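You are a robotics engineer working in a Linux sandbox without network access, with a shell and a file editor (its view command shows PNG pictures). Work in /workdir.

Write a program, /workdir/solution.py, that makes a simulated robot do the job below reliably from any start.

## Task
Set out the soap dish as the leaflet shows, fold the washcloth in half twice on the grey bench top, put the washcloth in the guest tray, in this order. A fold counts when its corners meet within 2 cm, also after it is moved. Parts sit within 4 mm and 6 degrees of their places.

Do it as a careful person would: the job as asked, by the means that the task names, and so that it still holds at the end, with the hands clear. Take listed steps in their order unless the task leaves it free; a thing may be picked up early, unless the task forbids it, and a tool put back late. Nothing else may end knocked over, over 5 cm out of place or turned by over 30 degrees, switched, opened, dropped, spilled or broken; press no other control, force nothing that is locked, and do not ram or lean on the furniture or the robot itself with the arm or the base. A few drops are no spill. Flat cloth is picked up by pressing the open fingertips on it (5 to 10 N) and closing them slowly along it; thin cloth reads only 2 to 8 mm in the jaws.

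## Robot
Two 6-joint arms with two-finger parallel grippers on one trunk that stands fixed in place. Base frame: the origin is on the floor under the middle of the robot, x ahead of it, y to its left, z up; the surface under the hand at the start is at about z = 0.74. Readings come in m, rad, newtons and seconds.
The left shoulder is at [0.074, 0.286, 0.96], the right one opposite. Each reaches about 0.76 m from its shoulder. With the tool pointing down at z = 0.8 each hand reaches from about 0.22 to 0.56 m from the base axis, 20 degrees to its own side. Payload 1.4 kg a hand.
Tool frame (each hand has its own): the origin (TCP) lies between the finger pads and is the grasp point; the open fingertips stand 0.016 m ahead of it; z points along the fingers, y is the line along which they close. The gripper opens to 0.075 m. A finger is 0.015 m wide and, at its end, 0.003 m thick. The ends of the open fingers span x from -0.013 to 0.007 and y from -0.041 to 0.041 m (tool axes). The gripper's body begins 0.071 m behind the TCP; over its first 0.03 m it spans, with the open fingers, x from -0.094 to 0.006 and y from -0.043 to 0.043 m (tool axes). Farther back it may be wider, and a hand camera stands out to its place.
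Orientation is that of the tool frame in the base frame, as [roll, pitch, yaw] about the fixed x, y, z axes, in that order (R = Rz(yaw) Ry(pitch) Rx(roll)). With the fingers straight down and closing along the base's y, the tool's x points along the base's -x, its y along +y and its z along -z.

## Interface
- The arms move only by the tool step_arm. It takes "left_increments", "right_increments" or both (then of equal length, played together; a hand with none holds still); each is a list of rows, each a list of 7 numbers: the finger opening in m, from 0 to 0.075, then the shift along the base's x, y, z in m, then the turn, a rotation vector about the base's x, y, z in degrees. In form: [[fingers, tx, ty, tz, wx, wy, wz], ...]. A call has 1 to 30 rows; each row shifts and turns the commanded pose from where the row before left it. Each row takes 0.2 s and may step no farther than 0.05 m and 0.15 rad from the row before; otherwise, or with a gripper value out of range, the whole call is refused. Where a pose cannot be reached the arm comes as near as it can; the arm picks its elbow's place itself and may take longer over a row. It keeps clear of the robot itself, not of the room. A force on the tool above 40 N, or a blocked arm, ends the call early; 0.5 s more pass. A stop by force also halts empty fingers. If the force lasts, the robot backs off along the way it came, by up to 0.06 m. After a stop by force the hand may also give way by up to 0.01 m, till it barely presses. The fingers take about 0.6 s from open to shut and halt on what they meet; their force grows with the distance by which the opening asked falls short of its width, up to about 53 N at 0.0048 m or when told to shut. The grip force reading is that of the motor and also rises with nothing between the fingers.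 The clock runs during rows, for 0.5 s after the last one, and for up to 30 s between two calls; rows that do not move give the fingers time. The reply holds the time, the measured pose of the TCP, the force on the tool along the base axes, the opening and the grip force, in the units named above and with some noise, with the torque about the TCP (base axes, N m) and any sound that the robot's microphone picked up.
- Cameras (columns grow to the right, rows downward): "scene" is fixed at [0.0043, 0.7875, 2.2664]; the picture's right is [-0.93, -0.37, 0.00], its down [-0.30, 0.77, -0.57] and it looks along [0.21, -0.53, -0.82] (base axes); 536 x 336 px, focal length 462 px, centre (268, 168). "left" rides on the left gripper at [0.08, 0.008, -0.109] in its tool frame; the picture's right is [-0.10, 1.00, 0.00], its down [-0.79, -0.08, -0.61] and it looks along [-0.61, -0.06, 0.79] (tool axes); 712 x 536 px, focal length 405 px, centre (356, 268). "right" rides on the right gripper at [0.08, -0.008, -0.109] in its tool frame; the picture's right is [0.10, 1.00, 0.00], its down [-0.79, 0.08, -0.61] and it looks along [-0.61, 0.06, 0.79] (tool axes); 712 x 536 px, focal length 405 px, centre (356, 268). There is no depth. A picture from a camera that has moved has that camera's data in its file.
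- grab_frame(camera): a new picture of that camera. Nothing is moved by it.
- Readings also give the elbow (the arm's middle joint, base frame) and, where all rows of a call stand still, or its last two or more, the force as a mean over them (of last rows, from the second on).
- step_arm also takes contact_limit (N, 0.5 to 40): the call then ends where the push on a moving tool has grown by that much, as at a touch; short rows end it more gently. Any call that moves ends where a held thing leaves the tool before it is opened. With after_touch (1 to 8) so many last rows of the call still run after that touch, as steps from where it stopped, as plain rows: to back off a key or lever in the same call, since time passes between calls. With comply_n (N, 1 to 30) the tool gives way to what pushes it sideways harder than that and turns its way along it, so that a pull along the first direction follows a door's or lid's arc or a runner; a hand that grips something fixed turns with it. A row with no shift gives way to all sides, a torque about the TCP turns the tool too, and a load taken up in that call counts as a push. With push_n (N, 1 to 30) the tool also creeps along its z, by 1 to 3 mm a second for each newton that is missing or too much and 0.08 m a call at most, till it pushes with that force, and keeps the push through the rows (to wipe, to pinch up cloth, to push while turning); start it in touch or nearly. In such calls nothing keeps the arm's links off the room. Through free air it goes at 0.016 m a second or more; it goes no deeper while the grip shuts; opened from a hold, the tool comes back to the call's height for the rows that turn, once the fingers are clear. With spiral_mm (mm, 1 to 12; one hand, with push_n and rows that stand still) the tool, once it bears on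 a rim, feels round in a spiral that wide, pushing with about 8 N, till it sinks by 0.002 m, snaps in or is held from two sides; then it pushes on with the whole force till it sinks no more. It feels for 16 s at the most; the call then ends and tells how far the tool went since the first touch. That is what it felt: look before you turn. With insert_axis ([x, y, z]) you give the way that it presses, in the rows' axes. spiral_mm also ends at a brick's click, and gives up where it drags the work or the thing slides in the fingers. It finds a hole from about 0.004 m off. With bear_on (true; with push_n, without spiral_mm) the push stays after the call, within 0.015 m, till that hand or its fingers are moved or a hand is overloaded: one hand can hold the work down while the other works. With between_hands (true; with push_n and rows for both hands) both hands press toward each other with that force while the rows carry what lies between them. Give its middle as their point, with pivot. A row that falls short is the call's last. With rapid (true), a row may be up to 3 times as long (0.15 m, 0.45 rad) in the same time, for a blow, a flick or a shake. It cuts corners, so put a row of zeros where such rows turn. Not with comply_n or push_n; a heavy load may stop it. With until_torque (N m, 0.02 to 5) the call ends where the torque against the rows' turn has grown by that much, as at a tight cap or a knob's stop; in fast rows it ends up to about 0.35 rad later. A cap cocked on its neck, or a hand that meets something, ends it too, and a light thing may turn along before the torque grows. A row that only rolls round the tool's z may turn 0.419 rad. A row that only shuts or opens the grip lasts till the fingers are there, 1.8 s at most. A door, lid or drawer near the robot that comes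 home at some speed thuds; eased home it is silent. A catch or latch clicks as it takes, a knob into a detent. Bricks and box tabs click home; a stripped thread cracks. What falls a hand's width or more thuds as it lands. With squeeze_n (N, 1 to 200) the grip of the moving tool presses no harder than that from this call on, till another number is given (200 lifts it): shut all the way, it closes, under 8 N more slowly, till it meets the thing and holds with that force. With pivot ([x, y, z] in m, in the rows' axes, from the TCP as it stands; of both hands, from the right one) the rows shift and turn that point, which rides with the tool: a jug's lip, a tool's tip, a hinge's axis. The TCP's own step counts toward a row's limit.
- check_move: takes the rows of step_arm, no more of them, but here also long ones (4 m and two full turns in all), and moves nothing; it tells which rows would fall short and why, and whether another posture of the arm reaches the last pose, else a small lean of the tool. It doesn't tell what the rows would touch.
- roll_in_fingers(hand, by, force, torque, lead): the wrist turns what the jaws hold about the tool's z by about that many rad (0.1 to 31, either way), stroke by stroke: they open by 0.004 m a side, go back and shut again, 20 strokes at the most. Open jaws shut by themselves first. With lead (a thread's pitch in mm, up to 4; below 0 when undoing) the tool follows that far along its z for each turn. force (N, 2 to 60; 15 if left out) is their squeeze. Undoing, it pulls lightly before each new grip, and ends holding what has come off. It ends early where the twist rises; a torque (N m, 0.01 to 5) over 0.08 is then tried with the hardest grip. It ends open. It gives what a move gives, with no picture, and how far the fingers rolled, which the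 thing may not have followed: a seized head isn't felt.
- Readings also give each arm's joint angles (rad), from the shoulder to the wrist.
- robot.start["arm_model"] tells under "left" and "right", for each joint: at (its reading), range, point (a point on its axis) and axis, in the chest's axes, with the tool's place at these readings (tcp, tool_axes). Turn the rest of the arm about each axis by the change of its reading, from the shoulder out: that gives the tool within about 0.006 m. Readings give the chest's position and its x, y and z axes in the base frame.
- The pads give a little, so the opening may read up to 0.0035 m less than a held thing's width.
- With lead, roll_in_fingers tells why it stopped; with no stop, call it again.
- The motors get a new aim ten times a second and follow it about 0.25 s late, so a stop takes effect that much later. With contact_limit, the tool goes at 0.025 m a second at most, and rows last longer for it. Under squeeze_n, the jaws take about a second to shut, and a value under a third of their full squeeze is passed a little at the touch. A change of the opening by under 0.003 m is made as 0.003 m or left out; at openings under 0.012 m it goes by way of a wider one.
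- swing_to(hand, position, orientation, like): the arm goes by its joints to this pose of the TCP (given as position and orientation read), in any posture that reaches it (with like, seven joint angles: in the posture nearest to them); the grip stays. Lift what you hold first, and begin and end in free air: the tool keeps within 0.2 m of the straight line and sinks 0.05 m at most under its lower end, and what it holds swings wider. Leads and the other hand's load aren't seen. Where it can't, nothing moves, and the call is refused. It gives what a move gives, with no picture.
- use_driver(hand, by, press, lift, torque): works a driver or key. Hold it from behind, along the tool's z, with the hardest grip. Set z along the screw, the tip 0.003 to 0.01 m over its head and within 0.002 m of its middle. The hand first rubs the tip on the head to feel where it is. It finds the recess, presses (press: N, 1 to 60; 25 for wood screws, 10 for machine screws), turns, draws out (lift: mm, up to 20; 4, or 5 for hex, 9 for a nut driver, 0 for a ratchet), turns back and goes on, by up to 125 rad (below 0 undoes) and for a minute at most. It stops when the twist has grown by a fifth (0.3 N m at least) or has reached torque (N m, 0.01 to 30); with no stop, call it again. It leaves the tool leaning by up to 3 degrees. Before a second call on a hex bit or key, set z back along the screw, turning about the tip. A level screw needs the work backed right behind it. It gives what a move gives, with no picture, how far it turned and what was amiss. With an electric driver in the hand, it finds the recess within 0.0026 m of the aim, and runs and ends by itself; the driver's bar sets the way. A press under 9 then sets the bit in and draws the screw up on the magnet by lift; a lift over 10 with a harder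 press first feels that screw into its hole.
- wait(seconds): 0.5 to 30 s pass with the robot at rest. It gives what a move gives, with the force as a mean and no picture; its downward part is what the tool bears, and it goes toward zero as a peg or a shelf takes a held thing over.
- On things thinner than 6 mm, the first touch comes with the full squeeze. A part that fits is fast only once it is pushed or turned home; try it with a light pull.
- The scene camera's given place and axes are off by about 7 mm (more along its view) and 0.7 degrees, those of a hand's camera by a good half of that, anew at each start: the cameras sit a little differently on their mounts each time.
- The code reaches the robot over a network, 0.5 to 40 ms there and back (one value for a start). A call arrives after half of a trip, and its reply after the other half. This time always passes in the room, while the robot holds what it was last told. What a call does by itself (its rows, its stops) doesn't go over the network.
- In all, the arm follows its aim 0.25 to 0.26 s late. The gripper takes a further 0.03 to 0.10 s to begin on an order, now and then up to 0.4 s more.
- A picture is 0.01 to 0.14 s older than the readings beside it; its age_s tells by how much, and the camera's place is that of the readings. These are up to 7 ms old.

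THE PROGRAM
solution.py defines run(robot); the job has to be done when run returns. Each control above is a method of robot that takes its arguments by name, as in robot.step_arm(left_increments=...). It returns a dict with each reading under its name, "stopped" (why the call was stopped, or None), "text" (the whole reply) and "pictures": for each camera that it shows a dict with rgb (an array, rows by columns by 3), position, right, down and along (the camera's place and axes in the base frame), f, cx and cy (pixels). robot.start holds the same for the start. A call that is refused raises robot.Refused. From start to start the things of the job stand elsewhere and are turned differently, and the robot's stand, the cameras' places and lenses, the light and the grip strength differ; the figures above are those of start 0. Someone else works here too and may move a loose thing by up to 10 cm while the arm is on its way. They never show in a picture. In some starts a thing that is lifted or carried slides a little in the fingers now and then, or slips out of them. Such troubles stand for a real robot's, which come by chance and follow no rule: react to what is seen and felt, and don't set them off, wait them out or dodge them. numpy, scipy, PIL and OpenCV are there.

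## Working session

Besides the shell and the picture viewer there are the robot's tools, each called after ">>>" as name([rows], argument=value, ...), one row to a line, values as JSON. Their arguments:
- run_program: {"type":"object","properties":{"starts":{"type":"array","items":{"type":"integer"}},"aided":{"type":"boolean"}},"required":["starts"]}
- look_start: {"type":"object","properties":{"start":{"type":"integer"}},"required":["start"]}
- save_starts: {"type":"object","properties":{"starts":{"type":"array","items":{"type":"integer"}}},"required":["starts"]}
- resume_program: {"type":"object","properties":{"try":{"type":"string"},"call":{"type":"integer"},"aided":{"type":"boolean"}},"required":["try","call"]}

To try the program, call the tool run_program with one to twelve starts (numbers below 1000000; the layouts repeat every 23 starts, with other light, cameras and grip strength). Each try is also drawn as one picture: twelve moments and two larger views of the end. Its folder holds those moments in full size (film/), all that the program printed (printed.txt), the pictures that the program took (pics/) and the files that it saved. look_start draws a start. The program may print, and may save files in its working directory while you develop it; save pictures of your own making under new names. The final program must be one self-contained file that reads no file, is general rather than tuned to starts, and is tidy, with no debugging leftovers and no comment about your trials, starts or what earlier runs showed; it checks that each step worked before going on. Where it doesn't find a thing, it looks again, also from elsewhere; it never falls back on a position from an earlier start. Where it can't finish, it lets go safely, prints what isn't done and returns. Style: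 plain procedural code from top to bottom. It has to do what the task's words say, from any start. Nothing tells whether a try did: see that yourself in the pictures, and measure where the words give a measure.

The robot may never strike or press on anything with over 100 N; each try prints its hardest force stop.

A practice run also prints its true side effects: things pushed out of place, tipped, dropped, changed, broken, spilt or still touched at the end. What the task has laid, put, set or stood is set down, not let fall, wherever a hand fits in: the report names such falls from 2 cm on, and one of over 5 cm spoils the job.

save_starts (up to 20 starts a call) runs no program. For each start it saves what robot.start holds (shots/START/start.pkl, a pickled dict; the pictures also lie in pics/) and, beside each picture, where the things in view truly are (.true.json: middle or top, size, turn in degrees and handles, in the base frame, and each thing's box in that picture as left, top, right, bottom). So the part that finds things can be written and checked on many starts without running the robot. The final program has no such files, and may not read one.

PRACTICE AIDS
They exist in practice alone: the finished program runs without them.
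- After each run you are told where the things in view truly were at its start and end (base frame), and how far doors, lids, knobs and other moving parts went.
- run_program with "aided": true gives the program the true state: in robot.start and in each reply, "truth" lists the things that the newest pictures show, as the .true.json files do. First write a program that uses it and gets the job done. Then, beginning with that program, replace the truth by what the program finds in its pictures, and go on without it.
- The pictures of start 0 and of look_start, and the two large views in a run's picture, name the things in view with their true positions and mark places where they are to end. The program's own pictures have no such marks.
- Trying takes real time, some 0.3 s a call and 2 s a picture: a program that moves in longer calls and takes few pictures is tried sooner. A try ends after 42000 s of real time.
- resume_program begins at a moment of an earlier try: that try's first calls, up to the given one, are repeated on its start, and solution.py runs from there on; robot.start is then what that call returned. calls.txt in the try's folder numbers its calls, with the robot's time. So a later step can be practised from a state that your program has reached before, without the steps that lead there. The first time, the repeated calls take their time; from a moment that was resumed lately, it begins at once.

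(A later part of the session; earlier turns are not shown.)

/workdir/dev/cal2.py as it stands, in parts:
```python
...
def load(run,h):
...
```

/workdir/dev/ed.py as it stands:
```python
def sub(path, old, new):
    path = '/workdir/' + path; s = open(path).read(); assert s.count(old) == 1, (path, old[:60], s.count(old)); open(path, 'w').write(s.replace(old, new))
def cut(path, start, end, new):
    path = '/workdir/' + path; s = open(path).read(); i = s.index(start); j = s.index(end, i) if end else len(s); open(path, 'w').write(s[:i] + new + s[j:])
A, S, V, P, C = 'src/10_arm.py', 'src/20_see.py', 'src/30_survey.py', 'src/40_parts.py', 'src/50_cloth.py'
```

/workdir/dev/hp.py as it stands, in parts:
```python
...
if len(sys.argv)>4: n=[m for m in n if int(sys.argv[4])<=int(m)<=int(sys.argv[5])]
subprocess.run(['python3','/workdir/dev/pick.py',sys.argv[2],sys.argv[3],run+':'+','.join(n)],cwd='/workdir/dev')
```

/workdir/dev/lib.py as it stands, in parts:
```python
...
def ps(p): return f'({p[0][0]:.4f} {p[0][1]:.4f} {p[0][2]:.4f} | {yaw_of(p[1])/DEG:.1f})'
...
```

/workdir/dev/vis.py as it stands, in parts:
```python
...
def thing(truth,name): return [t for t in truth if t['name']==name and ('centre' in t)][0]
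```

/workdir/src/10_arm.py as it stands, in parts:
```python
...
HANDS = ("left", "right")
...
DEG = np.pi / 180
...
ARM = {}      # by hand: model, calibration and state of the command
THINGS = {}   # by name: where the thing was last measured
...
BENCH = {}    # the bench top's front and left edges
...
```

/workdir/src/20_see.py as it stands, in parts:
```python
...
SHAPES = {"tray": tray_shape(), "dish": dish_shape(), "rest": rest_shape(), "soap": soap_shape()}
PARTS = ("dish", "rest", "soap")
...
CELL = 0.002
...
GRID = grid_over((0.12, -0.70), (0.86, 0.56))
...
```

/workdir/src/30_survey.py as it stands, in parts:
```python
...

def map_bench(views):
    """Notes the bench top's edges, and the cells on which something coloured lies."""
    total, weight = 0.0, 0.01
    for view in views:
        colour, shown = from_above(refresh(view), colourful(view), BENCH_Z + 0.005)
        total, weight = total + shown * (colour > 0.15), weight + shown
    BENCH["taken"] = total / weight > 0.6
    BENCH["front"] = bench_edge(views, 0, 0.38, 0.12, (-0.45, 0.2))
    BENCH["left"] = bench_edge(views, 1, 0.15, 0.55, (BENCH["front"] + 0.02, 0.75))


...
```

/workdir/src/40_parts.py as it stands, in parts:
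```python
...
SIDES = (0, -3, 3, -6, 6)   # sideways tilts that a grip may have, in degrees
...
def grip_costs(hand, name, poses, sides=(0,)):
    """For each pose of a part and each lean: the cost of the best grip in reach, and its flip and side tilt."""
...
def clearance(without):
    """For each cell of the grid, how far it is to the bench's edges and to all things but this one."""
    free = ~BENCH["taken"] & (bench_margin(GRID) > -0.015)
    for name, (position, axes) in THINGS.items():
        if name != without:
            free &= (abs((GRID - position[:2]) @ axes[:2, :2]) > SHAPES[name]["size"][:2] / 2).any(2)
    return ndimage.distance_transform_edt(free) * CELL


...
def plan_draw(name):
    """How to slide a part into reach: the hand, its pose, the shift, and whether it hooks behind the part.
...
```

```bash
cd /workdir && cat > /tmp/ed1.py <<'E'
import sys; sys.path.insert(0,'/workdir/dev')
from ed import *
sub(V,'''def map_bench(views):
    """Notes the bench top's edges, and the cells on which something coloured lies."""''','''def beside(name):
    """For each cell of the grid, about how far it lies outside a thing."""
    position, axes = THINGS[name]
    return (abs((GRID - position[:2]) @ axes[:2, :2]) - SHAPES[name]["size"][:2] / 2).max(2)


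def map_bench(views):
    """Notes the bench top's edges, and the cells on which something coloured other than the known things lies."""''')
sub(V,'''    BENCH["taken"] = total / weight > 0.6
''','''    BENCH["taken"] = (total / weight > 0.6) & (np.min([beside(name) for name in THINGS], axis=0) > 0.015)
''')
sub(P,'''    for name, (position, axes) in THINGS.items():
        if name != without:
            free &= (abs((GRID - position[:2]) @ axes[:2, :2]) > SHAPES[name]["size"][:2] / 2).any(2)
''','''    for name in THINGS.keys() - {without}:
        free &= beside(name) > 0
''')
E
python3 /tmp/ed1.py && cat > /tmp/r2.py <<'E'
import sys; sys.path.insert(0,'/workdir/dev')
exec(open('/workdir/dev/lib.py').read())
ims=[]
for run in ('016_start0','016_start1','018_start15','016_start17','018_start2','018_start4','016_start6','018_start18'):
    a,t,m,s,b,n,tr=pickle.load(open(f'/workdir/runs/{run}/state_survey.pkl','rb'))
    ARM.clear();ARM.update(a);THINGS.clear();THINGS.update(t);BENCH.update(b)
    BENCH['taken']=BENCH['taken']&(np.min([beside(name) for name in THINGS], axis=0) > 0.015)
    for h in HANDS: ARM[h]['range'][2,0]=0.55
    im=np.dstack([np.where(BENCH['taken'],90,255).astype(np.uint8)]*3).copy()
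    for n in THINGS: im[beside(n)<0]=(200,150,100)
    for n in PARTS:
        if min(grip_costs(h,n,[THINGS[n]],SIDES)[0][0].min() for h in HANDS)==np.inf:
            print(run,n,ps(THINGS[n]),end=' '); p=plan_draw(n); print('    tilt',p and round(np.arccos(-p[1][1][2,2])/DEG))
            u=lambda x:tuple(int(v) for v in ((x[:2]-GRID[0,0])/CELL)[::-1])
            cv2.arrowedLine(im,u(p[1][0]),u(p[1][0]+p[2]),(0,0,255),2)
        THINGS.pop(n)
    ims.append(im[::-1,::-1][50:,60:480])
cv2.imwrite('/workdir/view/m.png',np.vstack([np.hstack(ims[:4]),np.hstack(ims[4:])]))
E
python3 /tmp/r2.py
```

```text
016_start0 soap (0.6490 0.0255 0.7400 | 17.6) draws [(5.8, 'left', [-0.086, -0.027], np.False_), (6.3, 'left', [-0.076, -0.049], np.False_), (6.3, 'right', [-0.086, -0.027], np.False_)]
    tilt 37
016_start1 rest (0.6426 0.0510 0.7400 | 20.6) draws [(5.3, 'left', [-0.066, -0.025], np.False_), (5.5, 'left', [-0.09, -0.009], np.False_), (5.7, 'left', [-0.089, 0.015], np.False_)]
    tilt 31
018_start15 rest (0.7087 0.0841 0.7400 | 1.9) draws [(7.6, 'left', [-0.09, -0.003], np.False_), (7.9, 'left', [-0.107, 0.025], np.False_), (8.4, 'left', [-0.097, 0.052], np.False_)]
    tilt 45
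016_start17 rest (0.6212 -0.0353 0.7400 | 120.2) draws [(5.1, 'right', [-0.064, 0.063], np.False_), (5.6, 'right', [-0.061, 0.035], np.False_), (6.3, 'left', [-0.035, 0.061], np.False_)]
    tilt 25
018_start2 rest (0.6221 -0.0119 0.7400 | 146.7) draws [(6.3, 'left', [-0.022, 0.045], np.False_), (7.9, 'left', [-0.033, 0.037], np.False_), (8.4, 'right', [-0.042, 0.027], np.False_)]
    tilt 35
018_start4 rest (0.6607 0.2358 0.7400 | 85.8) draws [(6.4, 'left', [-0.11, 0.008], np.True_), (14.7, 'left', [-0.022, 0.045], np.False_), (14.8, 'left', [-0.028, -0.041], np.False_)]
    tilt 32
016_start6 rest (0.6010 0.0965 0.7400 | 70.7) draws [(6.1, 'left', [-0.066, 0.023], np.True_), (10.4, 'left', [-0.053, -0.046], np.False_), (12.7, 'right', [-0.053, -0.046], np.False_)]
    tilt 24
018_start18 rest (0.5959 0.0853 0.7400 | 79.7) draws [(5.1, 'left', [-0.037, 0.104], np.False_), (5.3, 'left', [-0.069, 0.012], np.True_), (5.8, 'left', [-0.045, -0.053], np.False_)]
    tilt 17
018_start18 soap (0.6565 -0.0503 0.7400 | 146.0) draws [(5.8, 'right', [-0.091, 0.061], np.False_), (6.4, 'right', [-0.085, 0.029], np.False_), (6.5, 'right', [-0.072, 0.083], np.False_)]
    tilt 33
```

View /workdir/view/m.png

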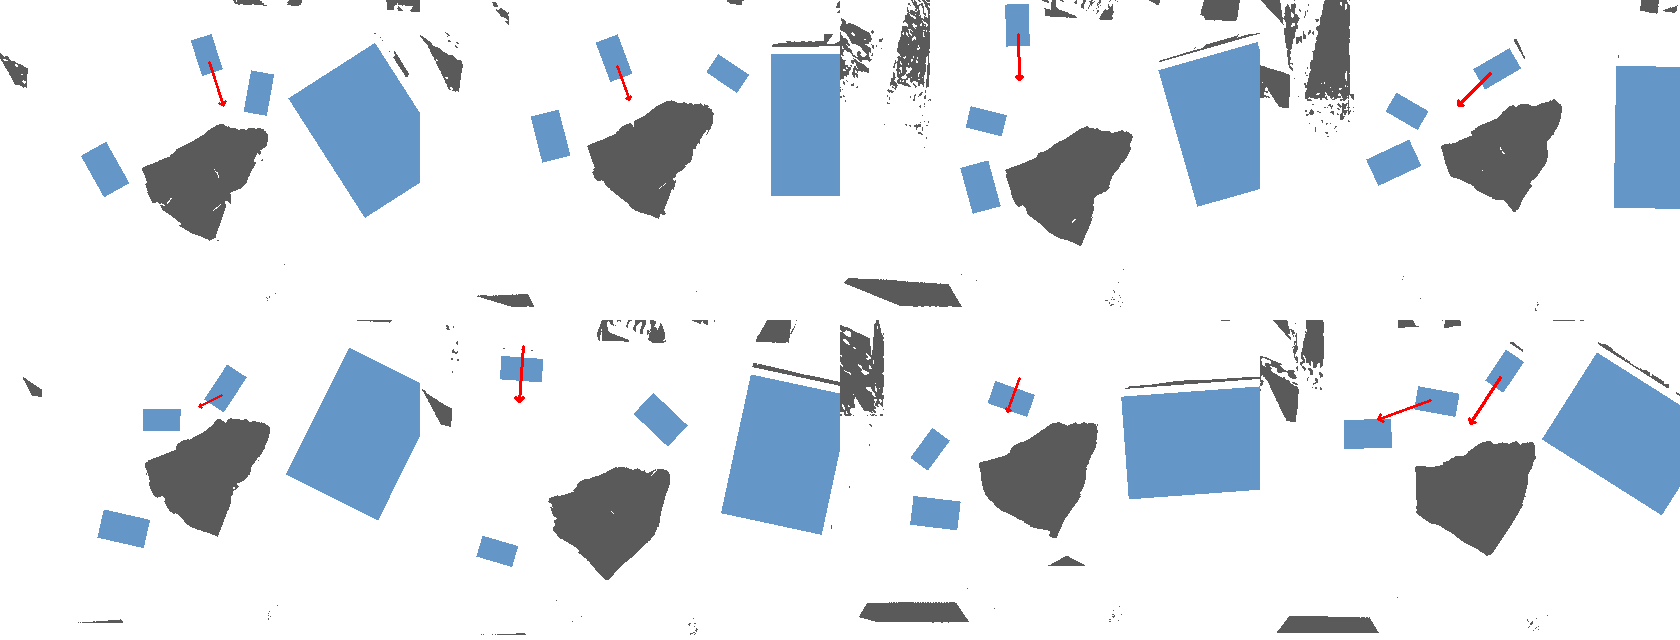

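```bash
cd /workdir; wc -l src/*.py dev/hooks.py; cat src/10_arm.py
```

```text
   409 src/10_arm.py
   469 src/20_see.py
   181 src/30_survey.py
   490 src/40_parts.py
   470 src/50_cloth.py
    91 dev/hooks.py
  2110 total
"""Sets out the soap dish, folds the washcloth in half twice and lays it in the guest tray.

The arms' readings are some degrees off, so both arms are first calibrated on pictures of the
tray. Every thing is then measured again from close by before it is taken or set down, and each
step is checked in a new picture. Lengths are in m, angles in rad, places in the base frame.
"""
import cv2
import numpy as np
from scipy import ndimage
from scipy.optimize import least_squares
from scipy.spatial.transform import Rotation

HANDS = ("left", "right")
OTHER = {"left": "right", "right": "left"}
BENCH_Z = 0.74
UP = np.array([0.0, 0.0, 1.0])
DEG = np.pi / 180

ROBOT = {}    # the link to the robot and its last reply
ARM = {}      # by hand: model, calibration and state of the command
THINGS = {}   # by name: where the thing was last measured
MARKS = {}    # by name: the things that haven't been moved since, as landmarks
SIGHTS = []   # measurements of landmarks, for the calibration
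BENCH = {}    # the bench top's front and left edges
ASKEW = {}    # by name: how a seated part lies off its place, in the tray's axes


# ------------------------------------------------------------------ geometry

def turn(vector):
    return cv2.Rodrigues(np.asarray(vector, float))[0]


def turn_of(matrix):
    return Rotation.from_matrix(matrix).as_rotvec()


def yaw_matrix(yaw):
    return turn([0, 0, yaw])


def yaw_of(matrix):
    return np.arctan2(matrix[1, 0], matrix[0, 0])


def wrap(angle, period=2 * np.pi):
    return (angle + period / 2) % period - period / 2


def unit(vector):
    return vector / (np.linalg.norm(vector, axis=-1, keepdims=True) + 1e-12)


def heading(yaw):
    return np.array([np.cos(yaw), np.sin(yaw), 0.0])


def compose(a, b):
    """Poses are pairs of a position and a rotation matrix."""
    return a[0] + a[1] @ b[0], a[1] @ b[1]


def inverse(a):
    return -a[1].T @ a[0], a[1].T


def flat_pose(x, y, z, yaw):
    return np.array([x, y, z], float), yaw_matrix(yaw)


def apart(a, b, lever=0.06):
    """The distance of two poses, with their turn counted at this lever."""
    return np.linalg.norm(np.r_[a[0] - b[0], lever * turn_of(a[1] @ b[1].T)])


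def raised(pose, height):
    return pose[0] + height * UP, pose[1]


def tipped(pose, way, tilt):
    """The fingertips' pose with the fingers tipped so that they point along way."""
    return pose[0], turn(np.cross(way, UP) * tilt) @ pose[1]


# ------------------------------------------------------------------ the arms

JOINTS = [0, 1, 3, 4, 5, 6]
UPRIGHT = np.array([0, 0, 1, 1, 1, 0]) * np.pi / 2
DOWN = np.diag([-1.0, 1.0, -1.0])
TIP = np.array([-0.001, 0.0, 0.016])   # between the fingertips, in the tool frame
OPEN = 0.075
FRICTION = np.array([0.0055, 0.021, 0.016, 0.010, 0.009, 0.010])   # how far a joint trails
STIFFNESS = np.array([80.0, 80.0, 80.0, 10.0, 10.0, 10.0])         # of the joints, in N m/rad

# Spread of an arm's errors: joint zeros, shift and tilt of its base, shift and turn of its hand, sag.
ERROR_SPREAD = np.r_[np.array([1, 1.5, 1.5, 3, 3, 3]) * DEG, [0.008] * 3, [0.6 * DEG] * 2,
                     [0.003] * 3, [1.5 * DEG] * 3, [0.02] * 2]


def tool_axes(yaw, lean=0.0, side=0.0):
    """Fingers down and closing across the heading yaw; lean tips them towards that heading."""
    return yaw_matrix(yaw) @ turn([side, 0, 0]) @ turn([0, -lean, 0]) @ DOWN


def chain(hand, q):
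    """The model's TCP pose at these joint angles, with a point and the axis of each joint."""
    arm = ARM[hand]
    pose, points, axes = (np.zeros(3), np.eye(3)), [], []
    for point, axis, angle in zip(arm["point"], arm["axis"], q - arm["at"]):
        points.append(pose[0] + pose[1] @ point)
        axes.append(pose[1] @ axis)
        step = turn(axis * angle)
        pose = compose(pose, (point - step @ point, step))
    return compose(pose, arm["tcp"]), np.array(points), np.array(axes)


def model_joints(hand, positions, axes):
    """Joint angles that give these TCP poses in the model; a stretched arm where too far."""
    tcp, points, joint_axes = ARM[hand]["upright"]
    wrist = np.array([points[3, 0], points[3, 1], points[4, 2]])
    fore = points[3] - points[2]
    upper, lower = np.linalg.norm(points[2] - points[1]), np.linalg.norm(fore)
    w = positions + axes @ (DOWN.T @ (wrist - tcp[0])) - np.r_[points[0, :2], points[1, 2]]
    swing = np.arctan2(w[:, 1], w[:, 0])
    local = Rotation.from_rotvec(np.outer(-swing, UP)).as_matrix() @ axes @ DOWN.T
    pitch = np.arctan2(local[:, 0, 2], local[:, 2, 2])
    tilt = -np.arcsin(np.clip(local[:, 1, 2], -1, 1))
    roll = np.arctan2(local[:, 1, 0], local[:, 1, 1])
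    drop = points[3, 2] - wrist[2]
    out = np.hypot(w[:, 0], w[:, 1]) - (points[1, 0] - points[0, 0]) + drop * np.sin(pitch)
    high = w[:, 2] + drop * np.cos(pitch)
    bend = np.arccos(np.clip((out ** 2 + high ** 2 - upper ** 2 - lower ** 2) / (2 * upper * lower), -1, 1))
    shoulder = np.arctan2(out, high) - np.arctan2(lower * np.sin(bend), upper + lower * np.cos(bend))
    elbow = bend - np.arctan2(fore[0], fore[2])
    return UPRIGHT + np.c_[swing * np.sign(joint_axes[0, 2]), shoulder, elbow, pitch - shoulder - elbow,
                           tilt * np.sign(joint_axes[4, 0]), roll * np.sign(joint_axes[5, 2])]


def sag_levers(q):
    """Rough level distance of the wrist from the shoulder and from the elbow."""
    fore = 0.25 * np.sin(q[..., 1] + q[..., 2] - 0.24)
    return np.stack([0.26 * np.sin(q[..., 1]) + fore - 0.35, fore - 0.2], -1)


def error_frames(hand):
    error, shoulder = ARM[hand]["error"], ARM[hand]["upright"][1][1]
    tilt = turn([error[9], error[10], 0])
    return (shoulder - tilt @ shoulder + error[6:9], tilt), (TIP + error[11:14], turn(error[14:17]))


def tip_pose(hand, q, with_twists=False):
    """Calibrated pose of the fingertips; on request also its twist for each of the arm's errors."""
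    error, levers = ARM[hand]["error"], sag_levers(q)
    base, mount = error_frames(hand)
    tcp, points, axes = chain(hand, q + error[:6] + np.r_[0, error[17:] * levers, 0, 0, 0])
    pose = compose(compose(base, tcp), mount)
    if not with_twists:
        return pose
    joints = np.c_[np.cross(axes, pose[0] - base[0] - points @ base[1].T), axes]
    level, none = np.eye(3)[:2], np.zeros((3, 3))
    return pose, np.r_[joints, np.c_[np.eye(3), none], np.c_[np.cross(level, pose[0] - points[1]), level],
                       np.c_[pose[1].T, none], np.c_[none, pose[1].T], joints[1:3] * levers[:, None]].T


def joints_for(hand, poses):
    """Joint readings that put the fingertips at these poses, and how much room the joints have left."""
    error = ARM[hand]["error"]
    base, mount = (inverse(frame) for frame in error_frames(hand))
    positions, axes = np.array([p[0] for p in poses]), np.array([p[1] for p in poses])
    q = model_joints(hand, (positions + axes @ mount[0]) @ base[1].T + base[0], base[1] @ axes @ mount[1])
    q -= error[:6]
    q[:, 1:3] -= error[17:] * sag_levers(q)
    low, high = ARM[hand]["range"].T
    return np.clip(q, low, high), np.minimum(q - low, high - q).min(1)


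def in_reach(hand, poses, room=0.03):
    return joints_for(hand, poses)[1].min() > room


def hand_pose(hand):
    return tip_pose(hand, ARM[hand]["q"])


def read_tcp(reply, hand):
    return (np.array(reply[hand + "_position"]),
            Rotation.from_euler("xyz", reply[hand + "_orientation"]).as_matrix())


def take_reading(reply):
    ROBOT["reply"] = reply
    for hand in HANDS:
        arm, (position, axes) = ARM[hand], read_tcp(reply, hand)
        q = model_joints(hand, position[None], axes[None])[0]
        arm.update(lead=arm["lead"] + arm.get("q", q) - q, q=q, width=reply[hand + "_grip_width"])


def camera_pose(picture):
    axes = np.array([picture["right"], picture["down"], picture["along"]], float).T
    return np.array(picture["position"], float), Rotation.from_matrix(axes).as_matrix()


def set_up(robot):
    ROBOT["link"] = robot
    for store in (THINGS, MARKS, SIGHTS, BENCH):
        store.clear()
    ASKEW.update({name: np.zeros(6) for name in PARTS})
    start = robot.start
    chest = np.array(start["chest position"])
    for hand in HANDS:
        model = start["arm_model"][hand]
        limits = np.array(model["range"])[JOINTS] + np.outer(FRICTION + 0.012, [1, -1])
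        limits[2, 0] = 0.55   # the elbow stays a little bent
        tips = compose(read_tcp(start, hand), (TIP, np.eye(3)))
        ARM[hand] = {
            "at": np.array(model["at"])[JOINTS], "range": limits,
            "point": np.array(model["point"])[JOINTS] + chest, "axis": unit(np.array(model["axis"])[JOINTS]),
            "tcp": (np.array(model["tcp"]) + chest, Rotation.from_matrix(np.array(model["tool_axes"]).T).as_matrix()),
            "camera": compose(inverse(tips), camera_pose(start["pictures"][hand])),
            "error": np.zeros(len(ERROR_SPREAD)), "grip": OPEN}
        forget_lead(hand)
        ARM[hand]["upright"] = chain(hand, UPRIGHT)
    take_reading(start)


# ------------------------------------------------------------------ moving

def forget_lead(hand):
    """After a stop the command stands about at the reading, until the joints show how they trail it."""
    ARM[hand].update(lead=np.zeros(6), bias=np.zeros(6), unsure=np.ones(6, bool))


def send(rows, **options):
    """Plays rows for one or both hands and tells whether they ran in full."""
    count = len(next(iter(rows.values())))
    for first in range(0, count, 30):
        lists = {hand + "_increments": np.asarray(part[first:first + 30], float).tolist()
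                 for hand, part in rows.items()}
        reply = ROBOT["link"].step_arm(**lists, **options)
        take_reading(reply)
        if reply["stopped"] or "out of reach" in reply["text"]:
            for hand in rows:
                forget_lead(hand)
            return False
    return True


def still_rows(openings):
    return [[opening, 0, 0, 0, 0, 0, 0] for opening in openings]


def rows_along(hand, commands):
    """Rows that take the hand's command through these joint angles."""
    arm = ARM[hand]
    poses = [chain(hand, q)[0] for q in [arm["q"] + arm["lead"], *commands]]
    return np.array([np.r_[arm["grip"], b[0] - a[0], turn_of(b[1] @ a[1].T) / DEG] for a, b in zip(poses, poses[1:])])


def send_commands(commands, rest=1, **options):
    rows = {hand: rows_along(hand, path) for hand, path in commands.items()}
    sizes = np.max([np.maximum(np.linalg.norm(r[:, 1:4], axis=1) / 0.049, np.linalg.norm(r[:, 4:], axis=1) / 8.4)
                    for r in rows.values()], axis=0)
    pieces = sizes.astype(int) + 1
    for hand, part in rows.items():
        part[:, 1:] /= pieces[:, None]
        rows[hand] = list(np.repeat(part, pieces, axis=0)) + still_rows([ARM[hand]["grip"]] * rest)
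    if not send(rows, **options):
        return False
    for hand, path in commands.items():
        ARM[hand]["lead"] = path[-1] - ARM[hand]["q"]
    return True


def follow(paths, touching=False, push=0.0, rest=1, **options):
    """Takes the joints along these paths. Each command leads its joint by what friction holds back,
    and by as much more as presses the fingertips down with the force push."""
    commands, ways, biases, before = {}, {}, {}, {hand: ARM[hand]["q"] for hand in paths}
    for hand, path in paths.items():
        aim, lead, way = ARM[hand]["q"], ARM[hand]["lead"] - ARM[hand]["bias"], np.zeros(6)
        biases[hand] = -push * tip_pose(hand, path[-1], True)[1][2, :6] / STIFFNESS
        commands[hand] = []
        for q in path:
            moves = abs(q - aim) > 0.0015
            way = np.where(moves, np.sign(q - aim), way)
            pull = np.clip(way * lead, 0.85 * FRICTION, 2.5 * FRICTION) if len(path) == 1 else FRICTION
            lead = np.where(moves, way * pull, lead)
            aim = np.where(moves, q, aim)
            commands[hand].append(aim + lead + biases[hand])
        ways[hand] = way
    if not send_commands(commands, rest, **options):
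        return False
    for hand in paths:
        arm = ARM[hand]
        arm["bias"] = biases[hand]
        if not touching and not push:
            gone = abs(arm["q"] - before[hand]) * (ways[hand] != 0)
            trust = (gone > 0.004) * np.where(arm["unsure"], 1.0, np.where(gone > 0.1, 0.6, 0.2))
            arm["lead"] += trust * (ways[hand] * FRICTION - arm["lead"])
            arm["unsure"] &= trust == 0
    return True


def eased(count):
    """Fractions of a move that starts briskly and ends gently."""
    share = np.arange(1, count + 1) / count
    return np.sin(share * np.pi / 2) if count > 2 else share


def between(a, b, share):
    return a[0] + share * (b[0] - a[0]), turn(share * turn_of(b[1] @ a[1].T)) @ a[1]


def move(targets, step=0.025, within=None, **options):
    """Moves the fingertips in straight lines; with within, goes on until they are that near."""
    starts = {hand: hand_pose(hand) for hand in targets}
    count = 1 + int(max(max(np.linalg.norm(pose[0] - starts[hand][0]) / step,
                            np.linalg.norm(turn_of(pose[1] @ starts[hand][1].T)) / 0.1)
                        for hand, pose in targets.items()))
    done = follow({hand: joints_for(hand, [between(starts[hand], pose, s) for s in eased(count)])[0]
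                   for hand, pose in targets.items()}, **options)
    for hand, pose in targets.items() if within else ():
        settle(hand, pose, within)
    return done


def miss(hand, pose):
    return apart(hand_pose(hand), pose)


def nudge(hand, point, shift, yaw=0.0):
    """Shifts a point that rides with the hand by a little, and turns it. The wrist sticks least, so it does
    the work; the shoulder joins in only to change the height."""
    pose, twists = tip_pose(hand, ARM[hand]["q"], True)
    speeds = np.r_[twists[:3, :6] + np.cross(twists[3:, :6].T, point - pose[0]).T, twists[5:, :6]]
    aims, joints = ([0, 1, 2, 3], [1, 3, 4, 5]) if shift[2] else ([0, 1, 3], [3, 4, 5])
    q, (low, high) = ARM[hand]["q"].copy(), ARM[hand]["range"].T
    q[joints] += np.linalg.solve(speeds[np.ix_(aims, joints)], np.r_[shift, yaw][aims])
    if (q < low - 0.005).any() or (q > high + 0.005).any():
        q = joints_for(hand, [(pose[0] + shift, yaw_matrix(yaw) @ pose[1])])[0][0]
    return follow({hand: [np.clip(q, low, high)]})


def settle(hand, pose, within):
    """Makes up for what the fingertips still miss of a pose near by, till they are about this near to it."""
    for slack in within * np.array([1, 1, 1, 1.3, 1.7, 2.5]):
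        now = hand_pose(hand)
        shift, twist = pose[0] - now[0], turn_of(pose[1] @ now[1].T)
        if np.linalg.norm(shift) > 0.016 or np.linalg.norm(twist[:2]) > 25 * slack:
            follow({hand: joints_for(hand, [pose])[0]})
        elif np.linalg.norm([*shift, 0.04 * twist[2]]) > slack:
            nudge(hand, now[0], shift * [1, 1, abs(shift[2]) > 0.7 * slack], twist[2])
        else:
            break


def press(hands, force):
    """Lowers the fingertips onto what is just beneath them, and presses with this force."""
    for _ in range(5):
        before = {hand: hand_pose(hand) for hand in hands}
        follow({hand: joints_for(hand, [raised(before[hand], -0.001)])[0] for hand in hands}, push=force, rest=0)
        if all(before[hand][0][2] - hand_pose(hand)[0][2] < 0.0015 for hand in hands):
            break


def travel(hand, pose, height=0.0):
    """Goes to a pose by the joints; on the way the fingertips keep above height and both ends."""
    for _ in range(3):
        now, width = hand_pose(hand), ARM[hand]["width"]
        far = np.linalg.norm((pose[0] - now[0])[:2]) > 0.03 or np.linalg.norm(turn_of(pose[1] @ now[1].T)) > 0.4
        floor = max(min(now[0][2], pose[0][2]), height if far else 0.0)
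        stops = [ARM[hand]["q"]] + [lifted_joints(hand, end, floor) for end in (now, pose)]
        stops.append(joints_for(hand, [pose])[0][0])
        path = []
        for leg, (a, b) in enumerate(zip(stops, stops[1:])):
            size = np.max(abs(b - a) / [0.08, 0.08, 0.1, 0.12, 0.12, 0.13])
            for share in eased(int(size * 1.3) + 2) if size > 0.02 else ():
                q = a + share * (b - a)
                path.append(lifted_joints(hand, tip_pose(hand, q), floor) if leg == 1 else q)
        if not path or follow({hand: path}, rest=2):
            return True
        if ARM[hand]["grip"] == 0 and ARM[hand]["width"] < 0.7 * width:
            break   # what it held is gone
    return False


def lifted_joints(hand, pose, floor=0.0):
    """Joint angles for this pose, raised to floor if lower; the tool tips outwards to spare the arm."""
    position = np.r_[pose[0][:2], max(pose[0][2], floor)]
    outwards = unit(np.cross(position - ARM[hand]["point"][0], UP))
    tips = np.arange(0, 1.2, 0.01)
    q, room = joints_for(hand, [(position, turn(outwards * tip) @ pose[1]) for tip in tips])
    return q[np.argmin(tips + 20 * np.maximum(-room, 0) + np.maximum(0.85 - q[:, 2], 0))]


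def set_grip(hand, opening, rows=4, **options):
    ARM[hand]["grip"] = opening
    return any(send({hand: still_rows([opening] * rows)}, **options) for _ in range(3))


def back_off(hand, height=0.05):
    move({hand: tip_pose(hand, lifted_joints(hand, raised(hand_pose(hand), height)))}, 0.012)


def park(hand):
    """Takes the arm out to its own side, clear of the other one."""
    yaw = (0.35 if hand == "left" else -0.35)
    pose = np.r_[ARM[hand]["point"][0][:2], 0.98] + 0.22 * heading(yaw), tool_axes(yaw, 5 * DEG)
    if np.linalg.norm(hand_pose(hand)[0] - pose[0]) > 0.04:
        travel(hand, pose, 0.87)
```

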